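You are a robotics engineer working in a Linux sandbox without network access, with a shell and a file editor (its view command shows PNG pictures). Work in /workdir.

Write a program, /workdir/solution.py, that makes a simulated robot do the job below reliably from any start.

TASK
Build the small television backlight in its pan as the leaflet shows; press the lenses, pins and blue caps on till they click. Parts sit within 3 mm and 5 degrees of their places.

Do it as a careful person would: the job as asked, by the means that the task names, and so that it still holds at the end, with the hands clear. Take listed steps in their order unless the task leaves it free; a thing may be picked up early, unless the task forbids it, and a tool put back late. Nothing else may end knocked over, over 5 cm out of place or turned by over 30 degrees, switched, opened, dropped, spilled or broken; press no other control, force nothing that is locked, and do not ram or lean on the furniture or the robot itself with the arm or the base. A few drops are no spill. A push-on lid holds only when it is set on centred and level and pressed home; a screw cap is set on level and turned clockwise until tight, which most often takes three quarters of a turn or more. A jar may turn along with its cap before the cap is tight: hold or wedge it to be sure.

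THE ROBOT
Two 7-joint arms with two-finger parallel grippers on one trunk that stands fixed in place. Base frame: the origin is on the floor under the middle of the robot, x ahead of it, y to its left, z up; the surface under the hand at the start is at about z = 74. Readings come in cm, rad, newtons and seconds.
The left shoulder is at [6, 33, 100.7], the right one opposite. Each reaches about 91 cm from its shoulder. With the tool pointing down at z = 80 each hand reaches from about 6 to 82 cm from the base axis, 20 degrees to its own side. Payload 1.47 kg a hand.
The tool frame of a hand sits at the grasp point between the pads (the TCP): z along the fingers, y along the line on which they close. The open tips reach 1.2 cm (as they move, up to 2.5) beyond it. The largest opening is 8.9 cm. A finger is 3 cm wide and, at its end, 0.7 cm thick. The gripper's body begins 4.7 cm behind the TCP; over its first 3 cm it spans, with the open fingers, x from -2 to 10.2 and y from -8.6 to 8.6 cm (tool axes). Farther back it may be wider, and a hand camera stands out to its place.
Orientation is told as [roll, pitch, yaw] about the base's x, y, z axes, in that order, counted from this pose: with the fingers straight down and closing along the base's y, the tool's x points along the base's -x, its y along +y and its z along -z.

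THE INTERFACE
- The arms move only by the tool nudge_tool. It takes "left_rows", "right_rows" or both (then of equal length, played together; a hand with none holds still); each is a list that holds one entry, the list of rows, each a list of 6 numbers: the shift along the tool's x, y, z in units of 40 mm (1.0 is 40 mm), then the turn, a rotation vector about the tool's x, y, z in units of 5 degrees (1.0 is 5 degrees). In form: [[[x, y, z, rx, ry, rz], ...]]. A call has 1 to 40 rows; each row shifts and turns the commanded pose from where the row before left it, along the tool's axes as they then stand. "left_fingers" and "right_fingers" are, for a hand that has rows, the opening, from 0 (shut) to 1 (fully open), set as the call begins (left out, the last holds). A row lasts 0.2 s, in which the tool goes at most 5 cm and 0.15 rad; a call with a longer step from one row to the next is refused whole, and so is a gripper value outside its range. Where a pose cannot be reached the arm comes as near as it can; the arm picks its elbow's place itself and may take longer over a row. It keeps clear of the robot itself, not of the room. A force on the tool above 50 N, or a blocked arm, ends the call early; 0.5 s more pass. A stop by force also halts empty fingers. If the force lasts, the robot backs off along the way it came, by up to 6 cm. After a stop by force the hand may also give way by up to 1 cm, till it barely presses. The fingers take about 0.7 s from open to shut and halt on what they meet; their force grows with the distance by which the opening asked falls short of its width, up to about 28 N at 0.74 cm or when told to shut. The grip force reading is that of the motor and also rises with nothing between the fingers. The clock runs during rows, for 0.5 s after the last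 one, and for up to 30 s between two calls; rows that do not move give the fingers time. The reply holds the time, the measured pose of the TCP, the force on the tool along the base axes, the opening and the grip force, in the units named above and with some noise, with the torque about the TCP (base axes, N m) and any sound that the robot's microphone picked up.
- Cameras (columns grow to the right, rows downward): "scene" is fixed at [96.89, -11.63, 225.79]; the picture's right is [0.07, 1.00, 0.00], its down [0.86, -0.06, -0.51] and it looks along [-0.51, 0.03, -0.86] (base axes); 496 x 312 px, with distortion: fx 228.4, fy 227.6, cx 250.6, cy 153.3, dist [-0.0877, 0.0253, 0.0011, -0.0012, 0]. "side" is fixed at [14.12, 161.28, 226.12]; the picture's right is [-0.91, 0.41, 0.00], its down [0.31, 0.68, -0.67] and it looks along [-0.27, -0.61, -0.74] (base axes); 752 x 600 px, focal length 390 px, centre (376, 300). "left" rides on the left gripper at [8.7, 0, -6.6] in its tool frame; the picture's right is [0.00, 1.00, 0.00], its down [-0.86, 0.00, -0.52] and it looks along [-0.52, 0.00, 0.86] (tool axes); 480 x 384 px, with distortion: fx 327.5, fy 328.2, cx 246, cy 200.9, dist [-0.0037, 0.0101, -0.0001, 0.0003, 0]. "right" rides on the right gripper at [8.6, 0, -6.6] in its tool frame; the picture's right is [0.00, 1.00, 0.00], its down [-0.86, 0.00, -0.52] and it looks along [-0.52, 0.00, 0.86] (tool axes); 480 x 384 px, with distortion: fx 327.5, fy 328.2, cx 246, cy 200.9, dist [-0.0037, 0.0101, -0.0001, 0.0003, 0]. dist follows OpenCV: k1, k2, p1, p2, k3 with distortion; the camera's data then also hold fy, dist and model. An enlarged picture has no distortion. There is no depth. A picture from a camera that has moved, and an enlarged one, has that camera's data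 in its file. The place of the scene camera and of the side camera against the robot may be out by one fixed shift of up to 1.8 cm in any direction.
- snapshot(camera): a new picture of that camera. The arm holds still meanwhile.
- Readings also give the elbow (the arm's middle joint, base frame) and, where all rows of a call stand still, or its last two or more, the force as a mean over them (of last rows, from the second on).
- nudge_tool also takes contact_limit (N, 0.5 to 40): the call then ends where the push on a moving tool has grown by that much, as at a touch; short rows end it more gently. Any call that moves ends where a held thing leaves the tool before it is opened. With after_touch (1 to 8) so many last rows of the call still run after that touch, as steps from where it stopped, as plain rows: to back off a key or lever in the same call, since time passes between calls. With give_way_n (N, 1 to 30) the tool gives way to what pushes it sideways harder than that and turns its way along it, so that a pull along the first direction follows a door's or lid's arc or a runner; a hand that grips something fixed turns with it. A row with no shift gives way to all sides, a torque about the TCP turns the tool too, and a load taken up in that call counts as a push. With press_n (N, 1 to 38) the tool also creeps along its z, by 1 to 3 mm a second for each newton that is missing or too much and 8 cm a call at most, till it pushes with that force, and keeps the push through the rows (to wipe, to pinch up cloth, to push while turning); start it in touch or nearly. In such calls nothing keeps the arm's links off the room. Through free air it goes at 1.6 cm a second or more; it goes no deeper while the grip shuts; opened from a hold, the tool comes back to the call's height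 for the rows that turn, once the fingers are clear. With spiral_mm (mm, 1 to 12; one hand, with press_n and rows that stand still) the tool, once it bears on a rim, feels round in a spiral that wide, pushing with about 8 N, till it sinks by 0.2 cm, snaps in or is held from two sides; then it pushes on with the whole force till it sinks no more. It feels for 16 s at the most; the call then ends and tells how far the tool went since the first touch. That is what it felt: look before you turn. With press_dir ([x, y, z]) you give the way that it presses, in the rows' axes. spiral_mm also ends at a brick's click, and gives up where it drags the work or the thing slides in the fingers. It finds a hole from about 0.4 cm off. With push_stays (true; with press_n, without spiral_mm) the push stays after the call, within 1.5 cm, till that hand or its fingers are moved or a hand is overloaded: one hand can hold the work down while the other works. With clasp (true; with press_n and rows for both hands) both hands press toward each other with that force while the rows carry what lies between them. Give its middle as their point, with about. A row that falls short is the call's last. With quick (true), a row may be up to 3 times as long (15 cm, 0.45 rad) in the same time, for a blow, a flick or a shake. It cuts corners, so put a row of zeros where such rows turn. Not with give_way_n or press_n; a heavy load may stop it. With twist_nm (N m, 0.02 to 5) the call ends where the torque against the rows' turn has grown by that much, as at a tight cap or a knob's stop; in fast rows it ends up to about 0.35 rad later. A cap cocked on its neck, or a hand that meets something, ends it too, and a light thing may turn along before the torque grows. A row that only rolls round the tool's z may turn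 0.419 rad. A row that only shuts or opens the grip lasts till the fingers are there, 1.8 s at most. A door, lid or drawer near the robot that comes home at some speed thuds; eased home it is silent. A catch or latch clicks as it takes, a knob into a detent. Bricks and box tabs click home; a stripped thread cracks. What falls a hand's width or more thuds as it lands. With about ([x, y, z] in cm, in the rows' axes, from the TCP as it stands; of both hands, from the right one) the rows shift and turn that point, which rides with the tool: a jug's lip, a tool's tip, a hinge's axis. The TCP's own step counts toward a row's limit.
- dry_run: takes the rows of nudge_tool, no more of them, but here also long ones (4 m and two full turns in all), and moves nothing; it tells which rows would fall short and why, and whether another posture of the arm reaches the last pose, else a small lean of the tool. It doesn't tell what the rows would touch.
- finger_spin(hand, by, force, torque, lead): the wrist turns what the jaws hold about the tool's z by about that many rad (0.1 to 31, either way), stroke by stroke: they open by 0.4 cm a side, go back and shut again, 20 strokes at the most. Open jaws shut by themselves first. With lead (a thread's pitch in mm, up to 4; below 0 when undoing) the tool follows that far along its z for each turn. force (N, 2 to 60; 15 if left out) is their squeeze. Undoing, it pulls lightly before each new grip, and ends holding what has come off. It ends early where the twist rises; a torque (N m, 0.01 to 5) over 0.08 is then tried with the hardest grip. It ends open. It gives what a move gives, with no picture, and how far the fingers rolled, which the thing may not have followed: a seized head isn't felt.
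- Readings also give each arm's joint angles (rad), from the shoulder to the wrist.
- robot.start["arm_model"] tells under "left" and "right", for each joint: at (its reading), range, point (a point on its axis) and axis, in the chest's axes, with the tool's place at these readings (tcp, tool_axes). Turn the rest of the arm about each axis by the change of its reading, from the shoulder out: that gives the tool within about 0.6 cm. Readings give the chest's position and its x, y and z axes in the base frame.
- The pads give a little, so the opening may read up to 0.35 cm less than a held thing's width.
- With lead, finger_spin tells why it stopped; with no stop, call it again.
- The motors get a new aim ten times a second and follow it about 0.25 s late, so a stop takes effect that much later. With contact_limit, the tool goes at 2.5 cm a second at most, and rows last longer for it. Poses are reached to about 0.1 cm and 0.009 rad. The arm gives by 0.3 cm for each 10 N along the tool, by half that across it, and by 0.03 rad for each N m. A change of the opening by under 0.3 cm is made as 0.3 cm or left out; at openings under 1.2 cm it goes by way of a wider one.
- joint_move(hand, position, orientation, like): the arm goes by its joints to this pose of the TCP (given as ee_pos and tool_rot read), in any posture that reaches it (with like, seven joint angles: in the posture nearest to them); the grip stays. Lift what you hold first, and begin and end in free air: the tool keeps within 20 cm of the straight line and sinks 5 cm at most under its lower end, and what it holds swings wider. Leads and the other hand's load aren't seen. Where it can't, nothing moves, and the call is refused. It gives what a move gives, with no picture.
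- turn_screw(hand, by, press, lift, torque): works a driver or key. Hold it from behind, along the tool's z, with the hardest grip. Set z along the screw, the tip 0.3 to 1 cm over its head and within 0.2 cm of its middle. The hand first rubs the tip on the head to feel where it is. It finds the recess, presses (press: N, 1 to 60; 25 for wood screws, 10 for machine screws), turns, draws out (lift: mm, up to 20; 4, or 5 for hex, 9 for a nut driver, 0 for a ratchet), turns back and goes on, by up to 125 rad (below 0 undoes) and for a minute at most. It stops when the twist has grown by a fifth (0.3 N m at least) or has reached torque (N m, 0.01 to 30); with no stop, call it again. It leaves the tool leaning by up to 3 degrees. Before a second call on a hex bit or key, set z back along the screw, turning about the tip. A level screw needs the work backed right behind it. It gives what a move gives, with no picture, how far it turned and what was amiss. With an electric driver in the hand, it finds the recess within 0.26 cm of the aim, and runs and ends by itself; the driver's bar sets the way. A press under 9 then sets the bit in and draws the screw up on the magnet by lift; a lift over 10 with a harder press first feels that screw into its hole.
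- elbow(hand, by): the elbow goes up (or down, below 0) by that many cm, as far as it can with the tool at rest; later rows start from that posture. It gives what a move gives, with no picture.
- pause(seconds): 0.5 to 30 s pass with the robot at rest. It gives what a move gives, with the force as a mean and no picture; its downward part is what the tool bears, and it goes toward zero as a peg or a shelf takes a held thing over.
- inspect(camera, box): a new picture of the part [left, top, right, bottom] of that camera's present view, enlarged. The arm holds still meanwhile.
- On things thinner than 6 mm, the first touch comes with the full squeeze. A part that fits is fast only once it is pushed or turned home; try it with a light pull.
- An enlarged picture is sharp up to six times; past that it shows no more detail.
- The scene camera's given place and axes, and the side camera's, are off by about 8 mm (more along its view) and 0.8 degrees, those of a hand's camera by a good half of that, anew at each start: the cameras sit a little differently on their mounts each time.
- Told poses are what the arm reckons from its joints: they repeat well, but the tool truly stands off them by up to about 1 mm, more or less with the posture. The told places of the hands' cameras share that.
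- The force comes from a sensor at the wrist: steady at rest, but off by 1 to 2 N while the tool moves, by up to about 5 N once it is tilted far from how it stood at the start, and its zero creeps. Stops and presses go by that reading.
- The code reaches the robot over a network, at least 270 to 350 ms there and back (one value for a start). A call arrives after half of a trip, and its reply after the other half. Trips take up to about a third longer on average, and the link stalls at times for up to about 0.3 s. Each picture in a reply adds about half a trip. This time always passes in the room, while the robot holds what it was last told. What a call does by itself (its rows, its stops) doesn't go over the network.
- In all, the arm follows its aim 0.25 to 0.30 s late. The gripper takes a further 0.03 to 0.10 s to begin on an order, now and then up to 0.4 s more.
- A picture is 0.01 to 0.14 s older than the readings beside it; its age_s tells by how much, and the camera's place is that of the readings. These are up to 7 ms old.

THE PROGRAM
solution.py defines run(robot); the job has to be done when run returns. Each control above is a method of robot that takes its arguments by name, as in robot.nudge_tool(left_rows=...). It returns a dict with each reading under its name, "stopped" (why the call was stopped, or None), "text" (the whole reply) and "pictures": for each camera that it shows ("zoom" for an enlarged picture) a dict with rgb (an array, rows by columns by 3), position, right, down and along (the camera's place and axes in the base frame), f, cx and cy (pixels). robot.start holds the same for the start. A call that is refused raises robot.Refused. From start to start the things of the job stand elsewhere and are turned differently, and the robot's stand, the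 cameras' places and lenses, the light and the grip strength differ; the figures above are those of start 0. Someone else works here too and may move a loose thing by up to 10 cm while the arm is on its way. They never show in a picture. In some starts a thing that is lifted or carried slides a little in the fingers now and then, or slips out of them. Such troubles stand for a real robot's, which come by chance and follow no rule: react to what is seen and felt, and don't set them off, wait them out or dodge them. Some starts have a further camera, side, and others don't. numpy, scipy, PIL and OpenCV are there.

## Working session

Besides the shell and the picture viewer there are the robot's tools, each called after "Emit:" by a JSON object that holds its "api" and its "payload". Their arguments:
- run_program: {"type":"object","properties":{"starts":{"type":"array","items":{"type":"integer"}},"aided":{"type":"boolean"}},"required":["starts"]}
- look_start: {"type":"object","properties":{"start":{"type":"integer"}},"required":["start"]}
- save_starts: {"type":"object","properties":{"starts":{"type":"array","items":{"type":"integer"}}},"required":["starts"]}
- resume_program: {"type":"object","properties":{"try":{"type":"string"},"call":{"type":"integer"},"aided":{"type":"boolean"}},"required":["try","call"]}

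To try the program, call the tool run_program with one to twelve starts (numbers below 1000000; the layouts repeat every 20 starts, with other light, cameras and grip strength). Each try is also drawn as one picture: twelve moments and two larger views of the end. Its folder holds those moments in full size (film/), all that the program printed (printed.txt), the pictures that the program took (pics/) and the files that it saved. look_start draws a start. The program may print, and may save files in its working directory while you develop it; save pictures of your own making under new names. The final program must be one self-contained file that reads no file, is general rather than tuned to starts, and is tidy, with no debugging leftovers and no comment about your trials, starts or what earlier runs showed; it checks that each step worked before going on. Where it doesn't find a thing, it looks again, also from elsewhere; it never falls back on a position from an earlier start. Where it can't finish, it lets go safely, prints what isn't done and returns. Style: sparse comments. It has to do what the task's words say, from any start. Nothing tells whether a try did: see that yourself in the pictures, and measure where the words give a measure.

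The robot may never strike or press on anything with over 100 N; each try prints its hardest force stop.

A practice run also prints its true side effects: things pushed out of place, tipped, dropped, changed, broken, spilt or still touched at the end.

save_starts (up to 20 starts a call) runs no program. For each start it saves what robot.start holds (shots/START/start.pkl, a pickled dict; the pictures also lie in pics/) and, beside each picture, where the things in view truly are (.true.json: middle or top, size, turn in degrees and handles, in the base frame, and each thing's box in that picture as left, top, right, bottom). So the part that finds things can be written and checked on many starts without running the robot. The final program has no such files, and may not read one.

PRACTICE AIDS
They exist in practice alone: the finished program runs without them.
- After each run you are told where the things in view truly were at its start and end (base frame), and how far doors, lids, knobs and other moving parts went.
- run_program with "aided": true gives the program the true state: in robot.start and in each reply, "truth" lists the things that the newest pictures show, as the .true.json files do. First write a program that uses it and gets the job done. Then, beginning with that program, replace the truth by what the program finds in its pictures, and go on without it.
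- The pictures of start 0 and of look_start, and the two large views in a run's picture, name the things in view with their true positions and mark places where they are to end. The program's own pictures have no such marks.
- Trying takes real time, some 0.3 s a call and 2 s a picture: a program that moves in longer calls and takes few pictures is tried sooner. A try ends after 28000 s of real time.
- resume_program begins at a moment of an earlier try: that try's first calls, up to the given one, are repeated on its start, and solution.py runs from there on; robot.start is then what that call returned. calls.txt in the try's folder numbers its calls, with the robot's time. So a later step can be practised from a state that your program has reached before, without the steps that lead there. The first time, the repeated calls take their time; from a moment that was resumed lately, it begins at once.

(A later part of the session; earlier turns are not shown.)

```bash
cd /workdir; cat src/10_geometry.py src/20_view.py src/22_edges.py
```

```text
"""Builds the small television backlight: strips, lenses, reflector, pins, diffuser, frame, caps."""
import cv2
import numpy as np
from scipy.optimize import least_squares
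from scipy.spatial.transform import Rotation

UP = np.array([0.0, 0.0, 1.0])
EX, EY = np.array([1.0, 0.0, 0.0]), np.array([0.0, 1.0, 0.0])


def vec(*a):
    return np.array(a, float)


def unit(v):
    return v / (np.linalg.norm(v, axis=-1, keepdims=True) + 1e-12)


def norm(v):
    return float(np.linalg.norm(v))


def turn(rotvec):
    return cv2.Rodrigues(np.asarray(rotvec, float))[0]


def rotvec_of(rot):
    return Rotation.from_matrix(rot).as_rotvec()


def rot_x(deg):
    return turn(EX * np.radians(deg))


def rot_y(deg):
    return turn(EY * np.radians(deg))


def rot_z(deg):
    return turn(UP * np.radians(deg))


def wrap(deg, period=360.0):
    return (deg + period / 2) % period - period / 2


def heading(v):
    return float(np.degrees(np.arctan2(v[1], v[0])))


def angle(a, b):
    return float(np.degrees(np.arccos(np.clip(unit(a) @ unit(b), -1, 1))))


def flat(v):
    return vec(v[0], v[1], 0.0)


def aim(az, tilt=0.0, roll=0.0):
    """Tool axes with the camera side facing azimuth az; a positive tilt raises that side."""
    return rot_z(az) @ np.diag([1.0, -1.0, -1.0]) @ rot_y(tilt) @ rot_x(roll)


def upright(axis):
    """The smallest rotation that takes z to axis."""
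    k = np.cross(UP, axis)
    if norm(k) < 1e-6:
        return np.eye(3) if axis[2] > 0 else rot_x(180)
    return turn(unit(k) * np.radians(angle(UP, axis)))


class Pose:
    def __init__(self, p=(0, 0, 0), rot=None):
        self.p = np.array(p, float)
        self.R = np.eye(3) if rot is None else np.array(rot, float)

    def __call__(self, points):
        return np.asarray(points, float) @ self.R.T + self.p

    def __matmul__(self, other):
        return Pose(self(other.p), self.R @ other.R)

    def inv(self):
        return Pose(-self.R.T @ self.p, self.R.T)

    def shifted(self, d):
        return Pose(self.p + d, self.R)

    def stepped(self, x):
        return Pose(self.p + x[:3], turn(x[3:6]) @ self.R)

    @property
    def yaw(self):
        return heading(self.R[:, 0])

    @property
    def axis(self):
        return self.R[:, 2]


def lying(x, y, z, yaw=0.0):
    return Pose((x, y, z), rot_z(yaw))


def box_points(low, high, step):
    """Points on the faces of a box."""
    axes = [np.linspace(a, b, max(2, int(np.ceil((b - a) / step)) + 1)) for a, b in zip(low, high)]
    grid = np.stack(np.meshgrid(*axes, indexing="ij"), -1).reshape(-1, 3)
    return grid[np.any(np.isclose(grid, low) | np.isclose(grid, high), axis=1)]
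class View:
    """A picture with its camera; pose maps camera axes (right, down, along) to the base frame."""

    def __init__(self, pic, fix=None):
        self.rgb = np.ascontiguousarray(pic["rgb"][..., :3])
        self.f = vec(pic["f"], pic.get("fy") or pic["f"])
        self.c = vec(pic["cx"], pic["cy"]) - 0.5
        dist = pic.get("dist")
        self.dist = np.zeros(5) if dist is None else np.array(dist, float)
        axes = np.array([pic["right"], pic["down"], pic["along"]], float).T
        self.told = Pose(pic["position"], Rotation.from_matrix(axes).as_matrix())
        self.pose = self.told if fix is None else self.told @ fix
        self.size = vec(self.rgb.shape[1], self.rgb.shape[0])
        self.hidden = np.zeros(self.rgb.shape[:2], np.uint8)
        self.blurs = {}

    def pixels(self, q):
        xy = q[..., :2] / np.maximum(q[..., 2:], 1e-3)
        if self.dist.any():
            k1, k2, p1, p2, _ = self.dist
            x, y = xy[..., 0], xy[..., 1]
            r2 = np.minimum(x * x + y * y, 2.0)
            radial = 1 + k1 * r2 + k2 * r2 * r2
            xy = np.stack([x * radial + 2 * p1 * x * y + p2 * (r2 + 2 * x * x),
                           y * radial + p1 * (r2 + 2 * y * y) + 2 * p2 * x * y], -1)
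        return xy * self.f + self.c

    def project(self, points):
        return self.pixels((np.asarray(points, float) - self.pose.p) @ self.pose.R)

    def rays(self, uv):
        uv = np.asarray(uv, float)
        q = np.concatenate([(uv - self.c) / self.f, np.ones(uv.shape[:-1] + (1,))], -1)
        for _ in range(3 if self.dist.any() else 0):
            q[..., :2] += (uv - self.pixels(q)) / self.f
        return unit(q @ self.pose.R.T)

    def at_height(self, uv, z):
        d = self.rays(uv)
        return self.pose.p + d * ((z - self.pose.p[2]) / np.minimum(d[..., 2:], -1e-3))

    def holds(self, uv, margin=0.0):
        inside = np.all((uv >= margin) & (uv <= self.size - 1 - margin), axis=-1)
        k = np.clip(np.round(uv), 0, self.size - 1).astype(int)
        return inside & (self.hidden[k[..., 1], k[..., 0]] == 0)

    def sample(self, uv, blur=0.0):
        blur = round(blur, 1)
        if blur not in self.blurs:
            image = self.rgb.astype(np.float32)
            self.blurs[blur] = cv2.GaussianBlur(image, (0, 0), blur) if blur else image
        uv = np.clip(uv, -5, 2000).astype(np.float32)
        grid = uv.reshape(len(uv), -1, 2)
        out = cv2.remap(self.blurs[blur], grid, None, cv2.INTER_LINEAR, borderMode=cv2.BORDER_REPLICATE)
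        return out.reshape(uv.shape[:-1] + (3,))
# An edge sample is a row: point, tangent, side (1 where brighter on the left, seen from above;
# -1 where darker; 0 where either) and the way it has to face to be seen.
def line(a, b, side=1, facing=(0, 0, 0), step=0.3):
    a, b = np.array(a, float), np.array(b, float)
    n = max(2, int(round(norm(b - a) / step)))
    points = a + (b - a) * ((np.arange(n) + 0.5) / n)[:, None]
    return np.hstack([points, np.tile(np.r_[unit(b - a), side, facing], (n, 1))])


def loop(corners, z, side=1, step=0.3):
    pairs = zip(corners, list(corners[1:]) + [corners[0]])
    return np.vstack([line((*a, z), (*b, z), side, step=step) for a, b in pairs])


def oblong(a, b, x=0.0, y=0.0):
    return [(x - a, y - b), (x + a, y - b), (x + a, y + b), (x - a, y + b)]


def ring(x, y, z, r, side=1, n=16):
    a = np.arange(n) * 2 * np.pi / n
    c, s, o = np.cos(a), np.sin(a), np.zeros(n)
    return np.c_[x + r * c, y + r * s, o + z, -s, c, o, o + side, o, o, o]


class Shape:
    def __init__(self, *parts):
        self.rows = np.vstack(parts)

    def edges(self, eye):
        return self.rows[np.sum((eye - self.rows[:, :3]) * self.rows[:, 7:], axis=1) >= 0]


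class Trace:
    """The contrast across each edge sample of a shape as seen in one view."""

    def __init__(self, view, rel, shape, reach):
        rows = shape.edges(rel.inv().p)
        q = rel(rows[:, :3])
        uv = view.pixels(q)
        keep = view.holds(uv, 2) & (q[:, 2] > 2)
        self.view, self.total = view, len(rows)
        self.rows, self.uv, q = rows[keep], uv[keep], q[keep]
        self.count = len(self.rows)
        if not self.count:
            return
        along = unit(view.pixels(q + 0.01 * self.rows[:, 3:6] @ rel.R.T) - self.uv)
        self.normal = np.c_[along[:, 1], -along[:, 0]]
        self.scale = view.f[0] / np.median(q[:, 2])
        self.step = max(0.5, reach * self.scale / 16)
        half = int(max(reach * self.scale, 2.0) / self.step) + 2
        self.offsets = np.arange(-half + 1, half) * self.step
        blur = max(0.7, 0.8 * self.step, view.f[0] / 1300)
        across = np.arange(-half, half + 1)[None, :, None] * self.step * self.normal[:, None]
        profile = sum(view.sample(self.uv[:, None] + across + k * blur * along[:, None], blur)
                      for k in (-1.5, 0, 1.5)) / 3
        slope = (profile[:, 2:] - profile[:, :-2]) * (1.25 * np.hypot(blur, 0.7) / self.step)
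        side = self.rows[:, 6:7]
        self.contrast = np.where(side == 0, np.sqrt(np.mean(slope ** 2, axis=2)),
                                 np.maximum(side * (slope @ vec(0.5, 0.35, 0.15)), 0))
        g = np.pad(self.contrast, ((0, 0), (1, 1)), constant_values=1e3)
        before, here, after = g[:, :-2], g[:, 1:-1], g[:, 2:]
        peak = (here > before) & (here >= after)
        bend = np.where(peak, before - 2 * here + after, -1.0)
        self.at = self.offsets + peak * self.step * 0.5 * (before - after) / bend
        self.strength = peak * here ** 2 / (here ** 2 + 12.0 ** 2) * (here / (here.max(1, keepdims=True) + 1e-6)) ** 0.3

    def shift(self, rel):
        return np.sum((self.view.pixels(rel(self.rows[:, :3])) - self.uv) * self.normal, axis=1)

    def nearest(self, shift, width):
        miss = self.at - shift[:, None]
        pull = self.strength * np.exp(-0.5 * (miss / width) ** 2)
        k = np.arange(self.count), pull.argmax(1)
        return miss[k], pull[k]

    def votes(self, shifts, width):
        near = np.exp(-0.5 * ((self.offsets[:, None] - self.offsets) / width) ** 2)
        field = (self.strength[:, :, None] * near).max(1)
        k = np.round((shifts - self.offsets[0]) / self.step).astype(int)
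        inside = (k >= 0) & (k < len(self.offsets))
        return np.sum(inside * field[np.arange(self.count)[:, None], np.clip(k, 0, len(self.offsets) - 1)], axis=0)


def align(scene, spread, reaches, tries=0):
    """Finds the x that lays the shapes of scene(x), a list of (view, shape-to-camera pose, shape), on their edges."""
    spread = np.array(spread, float)
    free = np.flatnonzero(spread)
    x, cover = np.zeros(len(spread)), np.diag(spread[free] ** 2)
    rng = np.random.default_rng(0)
    for level, reach in enumerate(reaches):
        traces = [Trace(view, rel, shape, reach) for view, rel, shape in scene(x)]
        used = [k for k, t in enumerate(traces) if t.count]
        if not used:
            return x, traces, spread
        nudged = [scene(x + 1e-3 * spread[j] * np.eye(len(x))[j]) for j in free]
        slopes = {k: np.stack([traces[k].shift(s[k][1]) for s in nudged], 1) / (1e-3 * spread[free]) for k in used}
        step, widths = np.zeros(len(free)), (0.5, 0.35, 0.25, 0.25)
        prior = 1 / spread[free] ** 2
        if tries and level < max(1, len(reaches) - 1):
            moves = np.vstack([slopes[k] / (0.6 * reach * traces[k].scale) for k in used])
            scatter = np.linalg.cholesky(np.linalg.inv(moves.T @ moves * len(free) / len(moves) + np.diag(prior)))
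            best = step[:, None]
            for shrink in (1.0, 0.5, 0.25):
                trials = np.hstack([best, np.repeat(best, tries // best.shape[1], 1)])
                trials[:, best.shape[1]:] += shrink * scatter @ rng.normal(size=trials[:, best.shape[1]:].shape)
                votes = sum(traces[k].votes(slopes[k] @ trials, max(1.0, (0.07 + 0.1 * shrink) * reach * traces[k].scale))
                            for k in used)
                best = trials[:, np.argsort(-votes * np.exp(-0.01 * prior @ (x[free, None] + trials) ** 2))[:6]]
            step, widths = best[:, 0], (0.2, 0.15, 0.12)
        for width in widths:
            info = np.diag(prior)
            pull = -info @ (x[free] + step)
            for k in used:
                t, slope = traces[k], slopes[k]
                miss, weight = t.nearest(slope @ step, max(0.8, width * reach * t.scale))
                weight = weight / max(0.7, 0.02 * t.scale, 0.1 * reach * t.scale) ** 2
                info += slope.T @ (slope * weight[:, None])
                pull += slope.T @ (weight * miss)
            cover = np.linalg.inv(info)
            step = step + cover @ pull
        x[free] += step
    error = np.zeros(len(x))
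    error[free] = np.sqrt(np.diag(cover))
    return x, [Trace(view, rel, shape, 0.12) for view, rel, shape in scene(x)], error


def support(traces):
    """The share of the edge samples in view that lie on an edge, and the share that is in view."""
    hits = sum(t.nearest(np.zeros(t.count), max(0.9, 0.035 * t.scale))[1].sum() for t in traces if t.count)
    count = sum(t.count for t in traces)
    return hits / max(count, 1), max([t.count / max(t.total, 1) for t in traces], default=0.0)


def fit(views, shape, pose, spread, reaches=(0.5, 0.2, 0.1), tries=600):
    """The pose near the given one that suits the views; spread is its leeway in cm and degrees."""
    spread = np.r_[spread[:3], np.radians(spread[3:])]
    eyes = [v.pose.inv() for v in views]
    x, traces, error = align(lambda x: [(v, e @ pose.stepped(x), shape) for v, e in zip(views, eyes)],
                             spread, reaches, tries)
    found = pose.stepped(x)
    found.score, found.seen = support(traces)
    found.error = np.r_[error[:3], np.degrees(error[3:])]
    return found


class Revolved:
    """A round part; its profile lists (radius, height) from the bottom up."""

    def __init__(self, profile, *marks, side=0):
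        self.r, self.z = np.array(profile, float).T
        self.side = side
        self.rows = np.vstack([ring(0, 0, z, r, 0, max(10, int(56 * r))) for r, z in profile] + list(marks))

    def inside(self, points):
        z = points[..., 2]
        limit = np.interp(z, self.z + 1e-4 * np.arange(len(self.z)), self.r) - 0.012
        return (np.hypot(points[..., 0], points[..., 1]) < limit) & (z > self.z[0] + 0.01) & (z < self.z[-1] - 0.01)

    def edges(self, eye):
        rows = [self.rows[np.sum((eye - self.rows[:, :3]) * self.rows[:, 7:], axis=1) >= 0]]
        for r0, r1, z0, z1 in zip(self.r, self.r[1:], self.z, self.z[1:]):
            if z1 - z0 < 0.14:
                continue
            c = (r0 + (r1 - r0) / (z1 - z0) * (eye[2] - z0)) / (np.hypot(eye[0], eye[1]) + 1e-6)
            for a in np.arctan2(eye[1], eye[0]) + np.arccos(c) * vec(-1, 1) if abs(c) < 1 else ():
                out = vec(np.cos(a), np.sin(a), 0)
                rows.append(line(r0 * out + z0 * UP, r1 * out + z1 * UP, 0, step=0.1))
        rows = np.vstack(rows)
        ahead = rows[:, None, :3] + unit(eye - rows[:, :3])[:, None] * np.arange(0.03, 2.2, 0.06)[:, None]
        return rows[~self.inside(ahead).any(1)]
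```

```bash
cd /workdir; cat src/24_parts.py src/26_survey.py src/30_hand.py
```

```text
FLOOR, BED, SOCKET, RIM, POST_TOP = 0.3, 0.55, 0.8, 2.7, 4.7
BEDS = (-6.4, 0.0, 6.4)
LEDS = [(u, v) for u in BEDS for v in (-2.7, 2.7)]
PEGS = [(u, v) for u in BEDS for v in (-4.5, 4.5)]
SOCKETS = [(-3.2, 0.0), (3.2, 0.0)]
POSTS = [(u, v) for u in (-10.6, 10.6) for v in (-6.6, 6.6)]
STANDS = [(u, v) for u in (-10.0, -6.0, -2.0) for v in (-2.5, 2.5)]


def slab(a, b, z, x=0.0, y=0.0):
    """Points that cover a level oblong."""
    u, v = np.meshgrid(np.linspace(-a, a, int(a / 0.035) + 2), np.linspace(-b, b, int(b / 0.035) + 2))
    return np.c_[u.ravel() + x, v.ravel() + y, np.zeros(u.size) + z]


def disc(r, z, x=0.0, y=0.0):
    points = slab(r, r, z)
    return points[np.hypot(points[:, 0], points[:, 1]) <= r] + (x, y, 0)


def border(a, b, width, z):
    points = slab(a, b, z)
    return points[(np.abs(points[:, 0]) >= a - width) | (np.abs(points[:, 1]) >= b - width)]


def spun(profile):
    heights = np.arange(profile[0][1], profile[-1][1] + 0.01, 0.06)
    radii = np.interp(heights, [z + 1e-4 * k for k, (_, z) in enumerate(profile)], [r for r, _ in profile])
    return np.vstack([disc(r + 0.02, z) for r, z in zip(radii, heights)])


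def facing(rows, way):
    rows[:, 7:] = way
    return rows


class Kind:
    """A kind of thing: its edges, points that cover it, and the height at which it is searched for."""

    def __init__(self, name, shape, solid, level=0.0, period=180):
        self.name, self.shape, self.solid, self.level, self.period = name, shape, np.vstack(solid), level, period
        self.hull = box_points(self.solid.min(0) * vec(1, 1, 0) + min(0, self.solid[:, 2].min()) * UP, self.solid.max(0), 99)
        self.middle = self.hull.mean(0)
        self.round = isinstance(shape, Revolved)


def round_kind(name, profile, *marks):
    return Kind(name, Revolved(profile, *marks), [spun(profile)], profile[-1][1] / 2)


def reflector_solid():
    points = slab(9.87, 5.87, 0)
    inside = np.minimum(9.87 - np.abs(points[:, 0]), 5.87 - np.abs(points[:, 1]))
    points[:, 2] = np.clip(2.0 - 2.05 * inside, 0.1, 1.78)
    return points


def diffuser_outline():
    half = [(-10.3, -7.12), (10.3, -7.12), (10.3, -6.3), (11.12, -6.3), (11.12, -1.22), (13.32, -1.22),
            (13.32, 1.22), (11.12, 1.22), (11.12, 6.3), (10.3, 6.3)]
    return half + [(-x, -y) for x, y in half]


RIM_EDGES = np.vstack([loop(oblong(11.27, 7.27), RIM - 0.01), loop(oblong(10.01, 6.01), RIM - 0.01, -1)])
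BED_EDGES = np.vstack([loop(oblong(0.51, 5.0, u), BED - 0.01) for u in BEDS]
                      + [ring(u, v, SOCKET, 0.21, -1, 8) for u, v in SOCKETS])
PAN = Kind("pan", Shape(RIM_EDGES, BED_EDGES),
           [slab(10, 6, FLOOR), border(11.3, 7.3, 1.3, RIM)] + [slab(0.5, 5.0, BED, u) for u in BEDS]
           + [disc(0.6, SOCKET, *p) for p in SOCKETS] + [disc(0.18, 1.1, *p) for p in PEGS]
           + [disc(0.27, POST_TOP, *p) for p in POSTS], RIM)
STRIP = Kind("strip", Shape(loop(oblong(5.096, 0.896), 0.16, step=0.25),
                            *[ring(u, 0, 0.16, 0.21, -1, 8) for u in (-4.5, 4.5)],
                            *[ring(u, 0, 0.2, 0.245, 0, 8) for u in (-2.7, 2.7)]),
             [slab(5.1, 0.9, 0.16), disc(0.25, 0.3, -2.7), disc(0.25, 0.3, 2.7)], 0.8)
REFLECTOR = Kind("reflector", Shape(loop(oblong(9.87, 5.87), 1.77),
                                    *[ring(u, v, 0.11, 1.01, 0, 20) for u, v in LEDS],
                                    *[ring(u, v, 0.11, 0.35, -1, 8) for u, v in PEGS],
                                    *[ring(u, v, 0.11, 0.31, -1, 8) for u, v in SOCKETS]),
                 [reflector_solid()], 1.77)
DIFFUSER = Kind("diffuser", Shape(loop(diffuser_outline(), 0.15, step=0.25)),
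                [slab(11.1, 6.3, 0.2), slab(10.3, 7.1, 0.2), slab(13.3, 1.2, 0.2)], 2.15)
FRAME = Kind("frame", Shape(loop(oblong(11.4, 7.4), 0.87, 0), loop(oblong(9.8, 5.8), 0.87, 0),
                            *[ring(u, v, 0.88, 0.3, -1, 10) for u, v in POSTS]), [border(11.4, 7.4, 1.6, 0.9)], 0.87)
BOARD = Kind("peg board", Shape(loop(oblong(12, 5), 0.8), *[ring(2.0, v, 1.3, 0.6, -1, 12) for v in (-2.5, 2.5)],
                                *[ring(u, v, 1.0, 0.2, -1, 5) for u in (6.0, 10.0) for v in (-2.5, 2.5)]),
             [slab(12, 5, 0.8)] + [disc(0.6, 1.4, *p) for p in STANDS + [(2.0, -2.5), (2.0, 2.5)]]
             + [disc(0.25, 1.5, u, v) for u in (6.0, 10.0) for v in (-2.5, 2.5)], 0.8, 360)
REST = Kind("strip rest", Shape(loop(oblong(7.8, 4.8), 0.8), *[loop(oblong(7.3, 0.4, 0, v), 1.6) for v in (-4.0, 4.0)]),
            [slab(7.8, 4.8, 0.8)] + [slab(7.3, 0.4, 1.6, 0, v) for v in (-4.0, 4.0)], 0.8)
LENS = round_kind("lens", [(0.88, 0.0), (0.88, 0.6), (0.72, 0.79)])
PIN = round_kind("pin", [(0.096, -0.48), (0.2, -0.33), (0.2, 0.0), (0.7, 0.0), (0.7, 0.13), (0.42, 0.13),
                         (0.42, 1.07), (0.39, 1.07), (0.07, 1.72)])
CAP = round_kind("cap", [(0.65, 0.0), (0.65, 1.19)], facing(ring(0, 0, 0, 0.39, 0, 20), -UP))
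AREA = (vec(34.0, -80.0), vec(98.0, 52.0))


def grid(step, z):
    x, y = np.meshgrid(*[np.arange(a, b, step) for a, b in zip(*AREA)], indexing="ij")
    return np.stack([x, y, np.full_like(x, z)], -1)


def plan_views(views, step, z, blur=0.0):
    """Each view laid flat at height z: its colours, where it has any, and where it looks the most steeply."""
    points = grid(step, z)
    layers, slants = [], []
    for view in views:
        uv = view.project(points)
        valid = view.holds(uv, 1) & ((points - view.pose.p) @ view.pose.axis > 5)
        valid = cv2.erode(valid.astype(np.uint8), np.ones((5, 5), np.uint8)) > 0
        layers.append((view.sample(uv, blur), valid))
        slants.append(np.where(valid, np.linalg.norm((points - view.pose.p)[..., :2], axis=-1), 1e3))
    steepest = np.argmin(slants, axis=0)
    return [(image, valid, valid & (steepest == k)) for k, (image, valid) in enumerate(layers)]


def peaks(score, radius, count, floor):
    score = score.astype(np.float32)
    top = (score >= cv2.dilate(score, np.ones((2 * radius + 1,) * 2, np.uint8))) & (score > floor)
    return sorted(map(tuple, np.argwhere(top)), key=lambda k: -score[k])[:count]


def outlines(views, kind, table, count, step=0.2):
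    """Places and turns at which the kind's outline shows best."""
    z = table + kind.level
    slope = np.zeros(grid(step, z).shape[:2] + (2,), np.float32)
    for image, _, mine in plan_views(views, step, z, 0.8):
        grey = image @ np.float32([0.5, 0.35, 0.15])
        slope[mine] = np.stack([cv2.Sobel(grey, cv2.CV_32F, *d, scale=0.25) for d in ((0, 1), (1, 0))], -1)[mine]
    slope /= np.sqrt(np.sum(slope ** 2, -1, keepdims=True) + 8.0 ** 2)
    ways = [np.maximum(slope @ np.float32([np.cos(a), np.sin(a)]), 0) ** 4 for a in np.arange(24) * np.pi / 12]
    ways += [np.maximum(ways[k], ways[(k + 12) % 24]) for k in range(24)]
    pad, (nx, ny) = int(16 / step), slope.shape[:2]
    ways = [np.pad(cv2.blur(cv2.dilate(w, np.ones((3, 3), np.uint8)), (3, 3)), pad) for w in ways]
    rows = kind.shape.edges(1e3 * UP)
    rows = rows[::max(1, len(rows) // 90)]
    best, turns = np.zeros((nx, ny), np.float32), np.zeros((nx, ny))
    for yaw in np.arange(0, kind.period, 3.0):
        cells = np.round(rows[:, :3] @ rot_z(yaw).T / step).astype(int) + pad
        bins = np.round((np.degrees(np.arctan2(rows[:, 4], rows[:, 3])) + yaw + np.where(rows[:, 6] < 0, -90, 90)) / 15)
        score = np.zeros((nx, ny), np.float32)
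        for (i, j, _), k in zip(cells, bins.astype(int) % 24 + 24 * (rows[:, 6] == 0)):
            score += ways[k][i:i + nx, j:j + ny]
        turns[score > best] = yaw
        best = np.maximum(best, score)
    return [lying(*(AREA[0] + step * np.array(k)), table, turns[k]) for k in peaks(best / len(rows), 4, count, 0.2)]


def showing(views, kind, pose, count=4):
    """The views that show the most of a thing, the nearest first."""
    corners = pose(np.vstack([kind.hull, kind.middle]))
    shares = [np.mean(v.holds(v.project(corners))) for v in views]
    order = sorted(range(len(views)), key=lambda k: norm(views[k].pose.p - pose.p) - 20 * shares[k])
    return [views[k] for k in order if shares[k] > 0.3][:count]


def find_large(views, kind, table):
    base = 2.0 if kind is DIFFUSER else 0.0
    found = []
    for guess in outlines(views, kind, table, 5):
        guess = guess.shifted(base * UP)
        near = showing(views, kind, guess)
        if near:
            found.append(fit(near, kind.shape, guess, (0.5, 0.5, 0.1, 0.4, 0.4, 2.5), (0.9, 0.35, 0.15)))
    return max(found, key=lambda pose: pose.score, default=None)


def tint(views, points):
    """The mean colour at each of the points, over the views that show it."""
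    total, count = 0, 0
    for view in views:
        uv = view.project(points)
        total = total + view.sample(uv[None], 0.5)[0] * view.holds(uv)[:, None]
        count = count + view.holds(uv)[:, None]
    return total / np.maximum(count, 1) + 1


def lit(views, pose):
    """How clearly each of a strip's two LEDs stands out in yellow."""
    colour = tint(views, pose([(u + d, 0, 0.25) for u in (-2.7, 2.7) for d in (0, -0.7, 0.7)]))
    yellow = np.log(colour[:, :2].mean(1) / colour[:, 2]).reshape(2, 3)
    return yellow[:, 0] - yellow[:, 1:].max(1)


def find_strips(views, table):
    found = []
    for guess in outlines(views, STRIP, table, 24):
        near = showing(views, STRIP, guess.shifted(0.6 * UP), 3)
        if not near:
            continue
        fits = []
        for z in (0.0, 0.6, 1.3):
            p = near[0].at_height(near[0].project(guess.p + STRIP.level * UP), table + z + 0.16) - 0.16 * UP
            fits.append(fit(near, STRIP.shape, Pose(p, guess.R), (0.4, 0.4, 0.4, 9, 9, 3), (0.9, 0.45, 0.2, 0.12)))
        pose = max(fits, key=lambda f: f.score)
        pose.lit = lit(near, pose)
        if pose.score > 0.3 and pose.lit.max() > 0.08:
            found.append(pose)
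    return distinct(found, 0.7)


def distinct(poses, apart):
    kept = []
    for pose in sorted(poses, key=lambda p: -p.score):
        if all(norm(flat(pose.p - other.p)) > apart for other in kept):
            kept.append(pose)
    return kept
OPEN = 8.9


def tip_at(width):
    """How far the fingertips stand beyond the TCP at this opening."""
    return -2.85 + np.sqrt(5.4 ** 2 - (width / 2 - 0.95) ** 2)


def hand_boxes(width):
    """The hand as boxes (low corner, high corner) in tool axes, the two finger plates first."""
    h, tip = width / 2, tip_at(width)
    halves = [((-1.5, h, tip - 4.0), (1.5, h + 0.76, tip)),
              ((-1.0, h, tip - 4.5), (1.0, h + 1.4, tip - 1.1)),
              ((-1.6, h, tip - 5.5), (1.6, h + 2.4, tip - 3.2)),
              ((-1.8, h, -5.5), (1.8, 5.5 + 0.35 * width, tip - 5.2))]
    boxes = [box for a, b in halves for box in ((a, b), ((a[0], -b[1], a[2]), (b[0], -a[1], b[2])))]
    boxes += [((-2.2, -6.0, -8.0), (2.2, 6.0, -4.7)), ((2.2, -4.6, -10.0), (10.4, 4.6, -4.7)),
              ((-4.0, -5.5, -24.0), (4.0, 5.5, -8.0))]
    return [(np.array(a, float), np.array(b, float)) for a, b in boxes]


def open_fingers():
    h, tip = 4.44, 1.27
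    one = np.vstack([line((1.5, h + 0.753, tip - 1.7), (1.5, h + 0.753, tip - 0.4), -1, step=0.16),
                     line((1.4, h + 0.62, tip - 0.12), (1.4, h + 0.28, tip - 0.12), -1, step=0.06),
                     line((0.9, h + 0.046, tip - 0.12), (-0.9, h + 0.046, tip - 0.12), -1, step=0.18),
                     line((-1.45, h - 0.007, tip - 0.7), (-1.45, h - 0.007, tip - 2.8), -1, step=0.2)])
    return Shape(one, one * vec(1, -1, 1, 1, -1, 1, -1, 1, 1, 1))


def attitude(rot):
    """The (az, tilt, roll) that aim turns into these axes."""
    az, tilt, roll = Rotation.from_matrix(rot @ np.diag([1.0, -1.0, -1.0])).as_euler("ZYX", degrees=True)
    return vec(az, -tilt, roll)


class Arm:
    def __init__(self, robot, side):
        self.robot, self.side = robot, side
        self.sign = 1 if side == "left" else -1
        self.shoulder = vec(*robot.start["chest position"]) + robot.start["arm_model"][side]["point"][0]
        self.read(robot.start)
        self.goal = self.at
        self.asked = OPEN
        self.mount = self.at.inv() @ View(robot.start["pictures"][side]).told
        self.fix = Pose()

    def read(self, reply):
        value = lambda name: np.array(reply[f"{self.side}_{name}"], float)
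        rot = Rotation.from_euler("xyz", value("tool_rot")).as_matrix() @ np.diag([-1.0, 1.0, -1.0])
        self.at = Pose(value("ee_pos"), rot)
        self.width, self.force, self.joints = float(value("grip_width")), value("force"), value("joint angles")
        self.reply = reply

    @property
    def eye(self):
        return self.mount @ self.fix

    def bearing(self, p):
        return heading(p - self.shoulder)

    def slack(self, pose):
        """How far within its reach the arm is at this pose, in cm."""
        d = self.shoulder - (pose.p - 24.68 * pose.axis)
        along = d @ pose.axis
        return 64.89 - np.hypot(norm(d - along * pose.axis) - 7.6, along)

    def reaches(self, pose, spare=1.0):
        twist = wrap(heading(np.cross(UP, pose.R[:, 1])) - self.bearing(pose.p))
        return self.slack(pose) > spare and abs(twist) < 135

    def play(self, poses, width=None, rest=0, **options):
        """Runs the tool through the poses, one a row; returns whether it got to the end."""
        if width is not None:
            self.asked = width
            options[f"{self.side}_fingers"] = float(np.clip(width / OPEN, 0, 1))
        poses = list(poses) + [poses[-1] if poses else self.goal] * rest
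        for k in range(0, len(poses), 40):
            rows = []
            for pose in poses[k:k + 40]:
                step = self.goal.inv() @ pose
                rows.append([float(v) for v in np.r_[step.p / 4, np.degrees(rotvec_of(step.R)) / 5]])
                self.goal = pose
            self.read(self.robot.nudge_tool(**{f"{self.side}_rows": [rows]}, **options))
            if self.reply["stopped"] or "press_n" in options or "out of reach" in self.reply["text"]:
                self.goal = self.at
                return False
        return True

    def path(self, start, end, step=4.0, pivot=None):
        """Poses from start to end; the pivot (tool axes) goes straight and the wrist turns its safe way round."""
        pivot = vec(0, 0, 2.5) if pivot is None else pivot
        a, b = attitude(start.R), attitude(end.R)
        for angles, pose in ((a, start), (b, end)):
            bearing = self.bearing(pose.p)
            angles[0] = bearing + wrap(angles[0] - bearing)
        p, q = start(pivot), end(pivot)
        n = int(max(1, np.ceil(norm(q - p) / step), np.ceil(np.abs(b - a).sum() / 7.5)))
        rots = [(t, aim(*(a + t * (b - a)))) for t in np.arange(1, n + 1) / n]
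        return [Pose(p + t * (q - p) - rot @ pivot, rot) for t, rot in rots]

    def move(self, *poses, step=4.0, pivot=None, **options):
        ends = (self.goal,) + poses
        return self.play([p for a, b in zip(ends, poses) for p in self.path(a, b, step, pivot)], **options)

    def settle(self, pose, within=0.025, pivot=None, rounds=3):
        """Takes out what the arm falls short by."""
        pivot = vec(0, 0, 2.5) if pivot is None else pivot
        for _ in range(rounds):
            twist = rotvec_of(pose.R @ self.at.R.T)
            if not within < norm(pose(pivot) - self.at(pivot)) < 0.6 and not 0.004 < norm(twist) < 0.05:
                return
            self.play([self.goal.stepped(np.r_[pose.p - self.at.p, twist])], rest=1)

    def grip(self, width):
        self.play([], width=width, rest=3 + int(abs(width - self.width) / 2.5))

    def unwind(self, pose):
        """Goes to the pose by the joints, with the elbow up and the wrist untwisted."""
        bearing = self.bearing(pose.p)
        twist = wrap(attitude(pose.R)[0] - bearing)
        like = [-self.sign * np.radians(bearing), 0.2, 0.0, 2.0, 0.0, 0.8, self.sign * np.radians(twist)]
        rpy = Rotation.from_matrix(pose.R @ np.diag([-1.0, 1.0, -1.0])).as_euler("xyz")
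        self.read(self.robot.joint_move(hand=self.side, position=pose.p.tolist(), orientation=rpy.tolist(),
                                        like=[float(v) for v in like]))
        self.goal = self.at

    def picture(self, points=None, margin=0.0):
        """A new view, enlarged about the points if there are any."""
        if points is None:
            pic = self.robot.snapshot(camera=self.side)["pictures"][self.side]
        else:
            lens = View(self.robot.start["pictures"][self.side])
            q = (self.at @ self.eye).inv()(np.reshape(points, (-1, 3)))
            uv, pad = lens.pixels(q), margin * lens.f[0] / max(q[:, 2].min(), 5)
            size = lens.size * np.clip(np.max((np.ptp(uv, axis=0) + 2 * pad) / lens.size), 1 / 6, 1)
            low = np.clip((uv.min(0) + uv.max(0) - size) / 2, 0, lens.size - size)
            box = [int(round(v)) for v in (*low, *(low + size))]
            pic = self.robot.inspect(camera=self.side, box=box)["pictures"]["zoom"]
        view = View(pic, self.fix)
        view.tool = view.told @ self.mount.inv()
        self.mask(view)
        return view

    def mask(self, view):
        view.hidden[:] = 0
        for low, high in hand_boxes(self.width)[:8]:
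            uv = view.pixels(self.eye.inv()(box_points(low - 0.02, high + 0.02, 9.0)))
            cv2.fillConvexPoly(view.hidden, cv2.convexHull(np.round(np.clip(uv, -9e3, 9e3)).astype(np.int32)), 1)

    def calibrate(self, views):
        """Finds how the camera truly sits from the outline of the open fingers in these views."""
        fingers = open_fingers()
        for view in views:
            view.hidden[:] = 0
        scene = lambda x: [(v, (self.mount @ Pose().stepped(x)).inv(), fingers) for v in views]
        x, traces, _ = align(scene, [0.35, 0.35, 0.7, 0.008, 0.008, 0.008], (1.8, 0.4, 0.15, 0.1), 3000)
        score = support(traces)[0]
        if score > 0.55:
            self.fix = Pose().stepped(x)
        for view in views:
            view.pose = view.told @ self.fix
            self.mask(view)
        return score > 0.55

    def facing(self, point, az, tilt, distance, low=0.0):
        """The tool pose from which the camera sees the point at this distance, low degrees under its middle."""
        rot = aim(az, tilt)
        ray = self.eye.R @ vec(0, np.sin(np.radians(low)), np.cos(np.radians(low)))
        return Pose(point - rot @ (self.eye.p + distance * ray), rot)
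```

View /workdir/out/mos20.png

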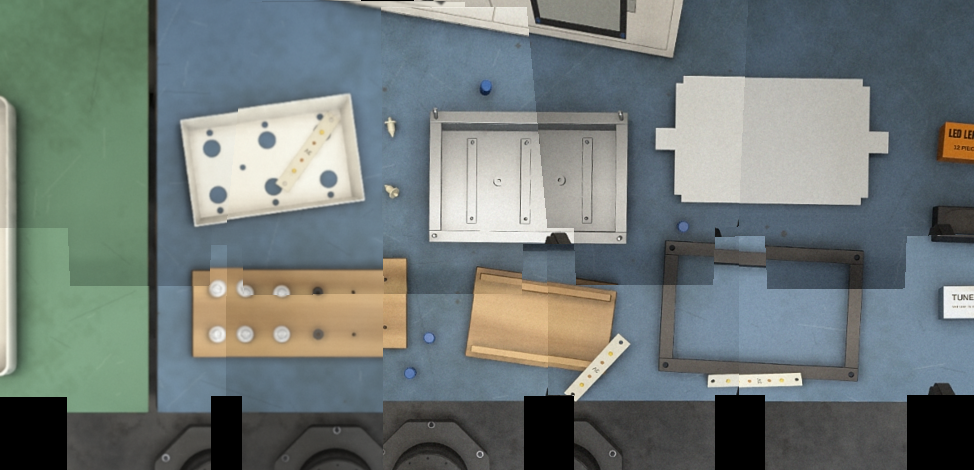

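```bash
cd /workdir; cat dev/data.py dev/draw.py dev/t_large.py dev/shapefit.py dev/close.py build.sh; head -c 2500 alltruth.txt; ls pics out
```

```text
import pickle, glob, numpy as np
from PIL import Image
def load(start):
    d=glob.glob(f'/workdir/runs/01[012]_start{start}')[0]
    L=pickle.load(open(d+'/log.pkl','rb'))
    fs=[f for f in sorted(glob.glob(d+'/pics/*.png')) if '/000_' not in f]
    assert len(fs)==len(L['log']),(len(fs),len(L['log']))
    for e,f in zip(L['log'],fs):
        e['pic']['rgb']=np.array(Image.open(f).convert('RGB')); e['file']=f
    return L
def src(*names):
    g={}
    code=''.join(open(f).read()+'\n\n' for f in sorted(glob.glob('/workdir/src/*.py')) if not names or any(n in f for n in names))
    open('/tmp/all_src.py','w').write(code)
    exec(compile(code,'/tmp/all_src.py','exec'),g)
    return g
def survey(start,g):
    """calibrated survey views of a dataset start"""
    import os
    L=load(start); out=[]
    Pose,View,Rotation=g['Pose'],g['View'],g['Rotation']
    for h in('left','right'):
        E=[e for e in L['log'] if e['h']==h and e['tag'] in('survey','pan')]
        V=[View(e['pic']) for e in E]
        M=[Pose(e['pos'],Rotation.from_euler('xyz',e['rot']).as_matrix()@np.diag([-1.,1,-1])).inv()@v.told for e,v in zip(E,V)]
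        a=g['Arm'].__new__(g['Arm']); a.mount=Pose(np.median([m.p for m in M],0),Rotation.from_matrix([m.R for m in M]).mean().as_matrix()); a.width=8.88; a.fix=Pose()
        c=f'/tmp/fix_{start}_{h}.pkl'
        if os.path.exists(c):
            a.fix=Pose(*pickle.load(open(c,'rb')))
            for v in V: v.pose=v.told@a.fix; a.mask(v)
        else:
            assert a.calibrate(V[:4]),(start,h)
            for v in V: v.pose=v.told@a.fix; a.mask(v)
            pickle.dump((a.fix.p,a.fix.R),open(c,'wb'))
        for e,v in zip(E,V): v.tag=e['tag']; v.h=h; v.fix=a.fix
        out+=V
    return out,L['truth']
import numpy as np, cv2
def overlay(view, items, scale=2, crop=None):
    im=cv2.resize(view.rgb,None,fx=scale,fy=scale,interpolation=cv2.INTER_CUBIC)
    for shape,pose in items:
        rows=shape.edges(pose.inv()(view.pose.p))
        uv=view.project(pose(rows[:,:3]))
        for u,v in uv:
            if abs(u)<3000 and abs(v)<3000: cv2.circle(im,(int(((u+.5)*scale-.5)*16),int(((v+.5)*scale-.5)*16)),14,(255,0,0),-1,cv2.LINE_AA,4)
    return im
def save(path,ims,cols=2):
    H=max(i.shape[0] for i in ims);W=max(i.shape[1] for i in ims)
    rows=(len(ims)+cols-1)//cols
    o=np.zeros((H*rows,W*cols,3),np.uint8)
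    for k,i in enumerate(ims): o[k//cols*H:k//cols*H+i.shape[0],k%cols*W:k%cols*W+i.shape[1]]=i
    cv2.imwrite(path,o[...,::-1])
from shapefit import *
import time
g=globals(); out={}
for s in range(20,40):
    V,T=survey(s,g); V=[v for v in V if v.tag=='survey']; t0=time.time(); line_=f'{s}'
    out[s]={}
    for k,n in ((PAN,'pan'),(FRAME,'frame'),(DIFFUSER,'diffuser'),(REFLECTOR,'reflector'),(BOARD,None),(REST,None)):
        P=find_large(V,k,74.0); out[s][k.name]=(P.p,P.R)
        t=[t for t in T if n and n in t['name']]
        line_+=f' | {k.name[:4]} {P.score:.2f} z{P.p[2]-74:.2f}'
        if t: line_+=f' e{norm(P.p[:2]-t[0]["centre"][:2]):.2f} {wrap(P.yaw-t[0]["yaw"],180):.1f}'
    print(line_,round(time.time()-t0,1),flush=True)
pickle.dump(out,open('dev/large.pkl','wb'))
import sys; sys.path.insert(0,'/workdir/dev')
from data import *; from draw import *
globals().update(src())
np.set_printoptions(precision=3,suppress=True,linewidth=190)
def shapefit(groups, make, p0, sp, reaches=(0.3,0.15,0.08,0.08), verbose=True):
    """groups: list of dict(views, pose, pspread, fspread); make(p)->rows (same count for all p). Joint Gauss-Newton."""
    p=np.array(p0,float); sp=np.array(sp,float); n=len(p)
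    for g in groups: g.setdefault('x',np.zeros(12))
    for reach in reaches:
        H=np.diag(1/np.maximum(sp,1e-6)**2); b=-H@(p-p0); back=[]
        rows=make(p); dP=[(make(p+1e-4*np.eye(n)[j])[:,:3]-rows[:,:3])/1e-4 for j in range(n)]
        for g in groups:
            sg=np.maximum(np.r_[g['ps'],g['fs']],1e-6)
            rel=lambda v,x:(v.told@g.get('fix',Pose()).stepped(x[6:])).inv()@g['pose'].stepped(x[:6])
            Js=[];rs=[];ws=[]
            for v in g['views']:
                sh=Shape(np.c_[rows]); R=rel(v,g['x'])
                idx=np.flatnonzero(np.sum((R.inv().p-rows[:,:3])*rows[:,7:],1)>=0)
                q=R(rows[idx,:3]); idx=idx[v.holds(v.pixels(q),2)&(q[:,2]>2)]
                t=Trace(v,R,sh,reach)
                if not t.count: continue
                J=[t.shift(rel(v,g['x']+1e-5*np.eye(12)[j]))/1e-5 for j in range(12)]
                J+=[np.sum((v.pixels(R(rows[idx,:3]+1e-4*d[idx]))-t.uv)*t.normal,1)/1e-4 for d in dP]
                m,w=t.nearest(np.zeros(t.count),max(0.8,0.5*reach*t.scale))
                Js.append(np.array(J).T); rs.append(m); ws.append(w/max(.7,.02*t.scale)**2)
            J=np.vstack(Js); r=np.concatenate(rs); w=np.concatenate(ws)
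            A=J.T@(J*w[:,None]); c=J.T@(w*r)
            A[:12,:12]+=np.diag(1/sg**2); c[:12]-=g['x']/sg**2
            Ai=np.linalg.inv(A[:12,:12])
            H+=A[12:,12:]-A[12:,:12]@Ai@A[:12,12:]; b+=c[12:]-A[12:,:12]@Ai@c[:12]
            back.append((Ai,c[:12],A[:12,12:])); g['rms']=np.sqrt(np.sum(w*r*r)/w.sum())
        d=np.linalg.solve(H,b); p+=d
        for g,(Ai,c,B) in zip(groups,back): g['x']=g['x']+Ai@(c-B@d)
        if verbose: print(reach,p,np.mean([g['rms'] for g in groups]).round(3))
    return p,np.sqrt(np.diag(np.linalg.inv(H)))
def nloop(c,z,side=1,n=(30,18)):
    return np.vstack([line((*c[k],z),(*c[(k+1)%4],z),side,step=norm(np.subtract(c[k],c[(k+1)%4]))/n[k%2]) for k in range(4)])
from shapefit import *
def loadrun(d):
    L=pickle.load(open(d+'/log.pkl','rb'))
    fs=[f for f in sorted(glob.glob(d+'/pics/*.png')) if '/000_' not in f]
    for e,f in zip(L['log'],fs):
        e['pic']['rgb']=np.array(Image.open(f).convert('RGB')); e['view']=View(e['pic'],Pose(*L['fix'][e['h']]))
    return L
def profit(sets, make, p0, sp, reaches=(.12,.08,.05,.04,.04)):
    "sets: list of (view,pose); each view has its own lateral shift; shape by Nelder-like GN"
    p=np.array(p0,float); n=len(p); sp=np.array(sp,float)
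    for reach in reaches:
        H=np.diag(1/sp**2); b=-H@(p-p0)
        for k,(v,P,spread) in enumerate(sets):
            P=fit([v],make(p),P,spread,(reach,),0); sets[k]=(v,P,spread)
            rel=v.pose.inv()@P; t=Trace(v,rel,make(p),reach); m,w=t.nearest(np.zeros(t.count),max(.8,.5*reach*t.scale)); w=w/(.01*t.scale)**2
            J=[]
            for j in range(n):
                rows=make(p+2e-3*np.eye(n)[j]).edges(rel.inv().p); uv=v.pixels(rel(rows[:,:3]))
                i=np.argmin(np.linalg.norm(rows[None,:,:6]-t.rows[:,None,:6],axis=2),1); d=np.sum((uv[i]-t.uv)*t.normal,1)/2e-3
                J.append(np.where(np.linalg.norm(rows[i,:3]-t.rows[:,:3],axis=1)<.02,d,0))
            J=np.array(J).T; K=np.array([t.shift(v.pose.inv()@P.stepped(1e-4*np.eye(6)[j]))/1e-4 for j in range(6)]).T
            Ki=np.linalg.inv(K.T@(K*w[:,None])+np.diag(1/np.maximum(np.r_[spread[:3],np.radians(spread[3:])],1e-5)**2)); B=K.T@(J*w[:,None])
            H+=J.T@(J*w[:,None])-B.T@Ki@B; b+=J.T@(w*m)-B.T@Ki@(K.T@(w*m))
        p+=np.linalg.solve(H,b)
    print(p,[round(float(s[1].score),2) for s in sets])
    return p
if __name__=='__main__':
    L=loadrun('runs/013_start14'); ims=[]
    def group(tag): E=[e for e in L['log'] if e['tag']==tag]; return [e['view'] for e in E],E[0]['c']
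    pin=lambda p:Revolved([(p[0],-p[1]),(p[2],p[3]-p[1]),(p[2],0),(p[4],0),(p[4],p[5]),(p[6],p[5]),(p[6],p[7]),(p[8],p[7]),(p[9],p[10])])
    p0=[.09,.45,.2,.12,.7,.14,.42,1.05,.37,.07,1.73]; sets=[]
    for tag in('pin','pin2'):
        V,c=group(tag); best=None
        for az in range(0,360,30):
            R=rot_z(az)@rot_y(106); P=fit(V,pin(p0),Pose(c-R@vec(0,0,.6),R),(.1,.1,.1,4,4,10),(.4,.2,.1))
            if best is None or P.score>best.score: best=P
        print(tag,best.p,best(vec(0,0,.6)),c,angle(best.axis,UP),heading(best.axis),best.score)
        sets+=[(v,best,(.03,.03,.03,.2,.2,.2)) for v in V]
    p=profit(sets,pin,p0,[.1]*11); ims+=[overlay(v,[(pin(p),P)],1) for v,P,_ in sets[:4]]
    cap=lambda p:Revolved([(p[0],0),(p[0],p[1])],np.c_[ring(0,0,0,p[2],0,20)[:,:9],-np.ones(20)],np.c_[ring(0,0,p[4],p[3],0,14)[:,:9],-np.ones(14)])
    V,c=group('capdown'); p0=[.63,1.2,.38,.27,.13]; P=fit(V,cap(p0),Pose(c+.6*UP,rot_x(180)),(.1,.1,.1,0,0,0),(.3,.1)); print(P.p,c,P.score)
    sets=[(v,P,(.03,.03,.03,.2,.2,.2)) for v in V]; p=profit(sets,cap,p0,[.1]*5); ims+=[overlay(v,[(cap(p),P)],1) for v,P,_ in sets[:4]]
    lens=lambda p:Revolved([(p[0],0),(p[0],p[1]),(p[2],p[3])])
    V,c=group('lens'); p0=[.9,.55,.7,.76]; P=fit(V,lens(p0),Pose(c-.4*UP),(.1,.1,.1,0,0,0),(.3,.1)); print(P.p,c,P.score)
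    sets=[(v,P,(.03,.03,.03,.2,.2,.2)) for v in V]; p=profit(sets,lens,p0,[.1,.1,.01,.1]); ims+=[overlay(v,[(lens(p),P)],1) for v,P,_ in sets[:4]]
    save('out/m.png',ims,4)
#!/bin/bash
# build.sh [extra files]: concatenates src/*.py (or only those below 40 when extras are given) into solution.py
cd /workdir
python3 - "$@" <<'PY'
import sys,glob
fs=sorted(glob.glob('src/*.py'))
out='\n\n\n'.join(open(f).read().strip('\n') for f in fs+sys.argv[1:])+'\n'
compile(out,'solution.py','exec'); open('solution.py','w').write(out); print(len(out.split('\n')),'lines')
PY
== 0
   small backlight pan [70.3, -17.2, 76.3] -91.0 0 [74.0, 78.7]
   short light strip [48.6, -25.0, 75.7] 49.0 20 [74.0, 77.5]
   short light strip [47.3, -43.3, 74.8] 4.0 28 [74.0, 75.6]
   short light strip [74.6, 8.6, 74.3] 54.0 0 [74.1, 74.4]
   small white reflector [73.3, 12.9, 74.9] -82.0 0 [74.0, 75.7]
   small diffuser [74.6, -45.0, 76.1] -91.0 0 [76.0, 76.2]
   black panel frame [55.2, -44.0, 74.4] -93.0 0 [74.0, 74.9]
   support pin [76.8, -1.2, 74.5] -139.0 106 [73.4, 75.6]
   support pin [69.2, -1.2, 74.5] 14.0 106 [73.4, 75.6]
   blue push cap [52.4, -5.8, 74.6] -142.0 0 [74.0, 75.2]
   lenses [[53.6, 19.5, 75.8], [53.6, 15.5, 75.8], [53.6, 11.5, 75.8], [58.6, 19.5, 75.8], [58.6, 15.5, 75.8], [58.6, 11.5, 75.8]]
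== 1
   small backlight pan [69.3, -16.1, 76.3] 90.0 0 [74.0, 78.7]
   short light strip [72.3, 14.9, 75.2] -35.0 11 [74.1, 76.2]
   short light strip [61.0, 9.1, 75.5] 152.0 15 [74.1, 76.9]
   short light strip [49.5, -19.4, 75.8] -33.0 0 [75.6, 75.9]
   small white reflector [69.0, 13.1, 74.9] 179.0 0 [74.0, 75.7]
   small diffuser [73.1, -48.8, 76.1] -84.0 0 [76.0, 76.2]
   black panel frame [54.7, -47.7, 74.4] -94.0 0 [74.0, 74.9]
   support pin [59.9, -1.0, 74.5] -132.0 106 [73.4, 75.7]
   support pin [59.3, 21.5, 74.5] 159.0 106 [73.3, 75.8]
   blue push cap [44.1, -6.6, 74.6] 28.0 0 [74.0, 75.2]
   lenses [[48.6, 19.5, 75.8], [48.6, 15.5, 75.8], [48.6, 11.5, 75.8], [53.6, 19.5, 75.8], [53.6, 15.5, 75.8], [53.6, 11.5, 75.8]]
== 2
   small backlight pan [70.1, -6.0, 76.3] -90.0 0 [74.0, 78.7]
   short light strip [54.2, -15.1, 75.0] 32.0 0 [74.8, 75.1]
   short light strip [80.0, -9.1, 74.2] -176.0 0 [74.0, 74.3]
   short light strip [53.3, -35.3, 74.8] 91.0 7 [74.0, 75.5]
   small white reflector [76.6, 32.4, 74.9] 87.0 0 [74.0, 75.7]
   small diffuser [77.9, -37.3, 76.1] -83.0 0 [76.0, 76.2]
   black panel frame [56.5, -36.4, 74.4] -93.0 0 [74.0, 74.9]
   support pin [47.0, 1.2, 74.5] 104.0 106 [73.3, 75.8]
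   blue push cap [78.4, 10.2, 74.6] -131.0 0 [74.0, 75.2]
   blue push cap [48.6, 18.2, 74.6] 135.0 0 [74.0, 75.2]
   lenses [[53.6, 29.5, 75.8], [53.6, 25.5, 75.8], [53.6, 21.5, 75.8], [58.6, 29.5, 75.8], [58.6, 25.5, 75.8], [58.6, 21.5, 75.8]]
== 3
   small backlight pan [71.7, -7.8, 76.3] -90.0 0 [74.0, 78.7]
   short light strip [53.6, -8.9, 75.6] -109.0 7 [74.8, 76.4]
   short light strip [57.8, -36.1, 74.2] -6.0 0 [74.0, 74.3]
   short light strip [60.2, -29.3, 74.2] -127.0 0 [74.0, 74.3]
   small white reflector [out:
m.png
m1.png
m2.png
m3.png
mos20.png
mos21.png
mos22.png
mos23.png
mos24.png
mos25.png
mos26.png
mos27.png
mos28.png
mos29.png
mos30.png
mos31.png
mos32.png
mos33.png
mos34.png
mos35.png
mos36.png
mos37.png
mos38.png
mos39.png

pics:
all_scene.png
m.png
m2.png
m3.png
```

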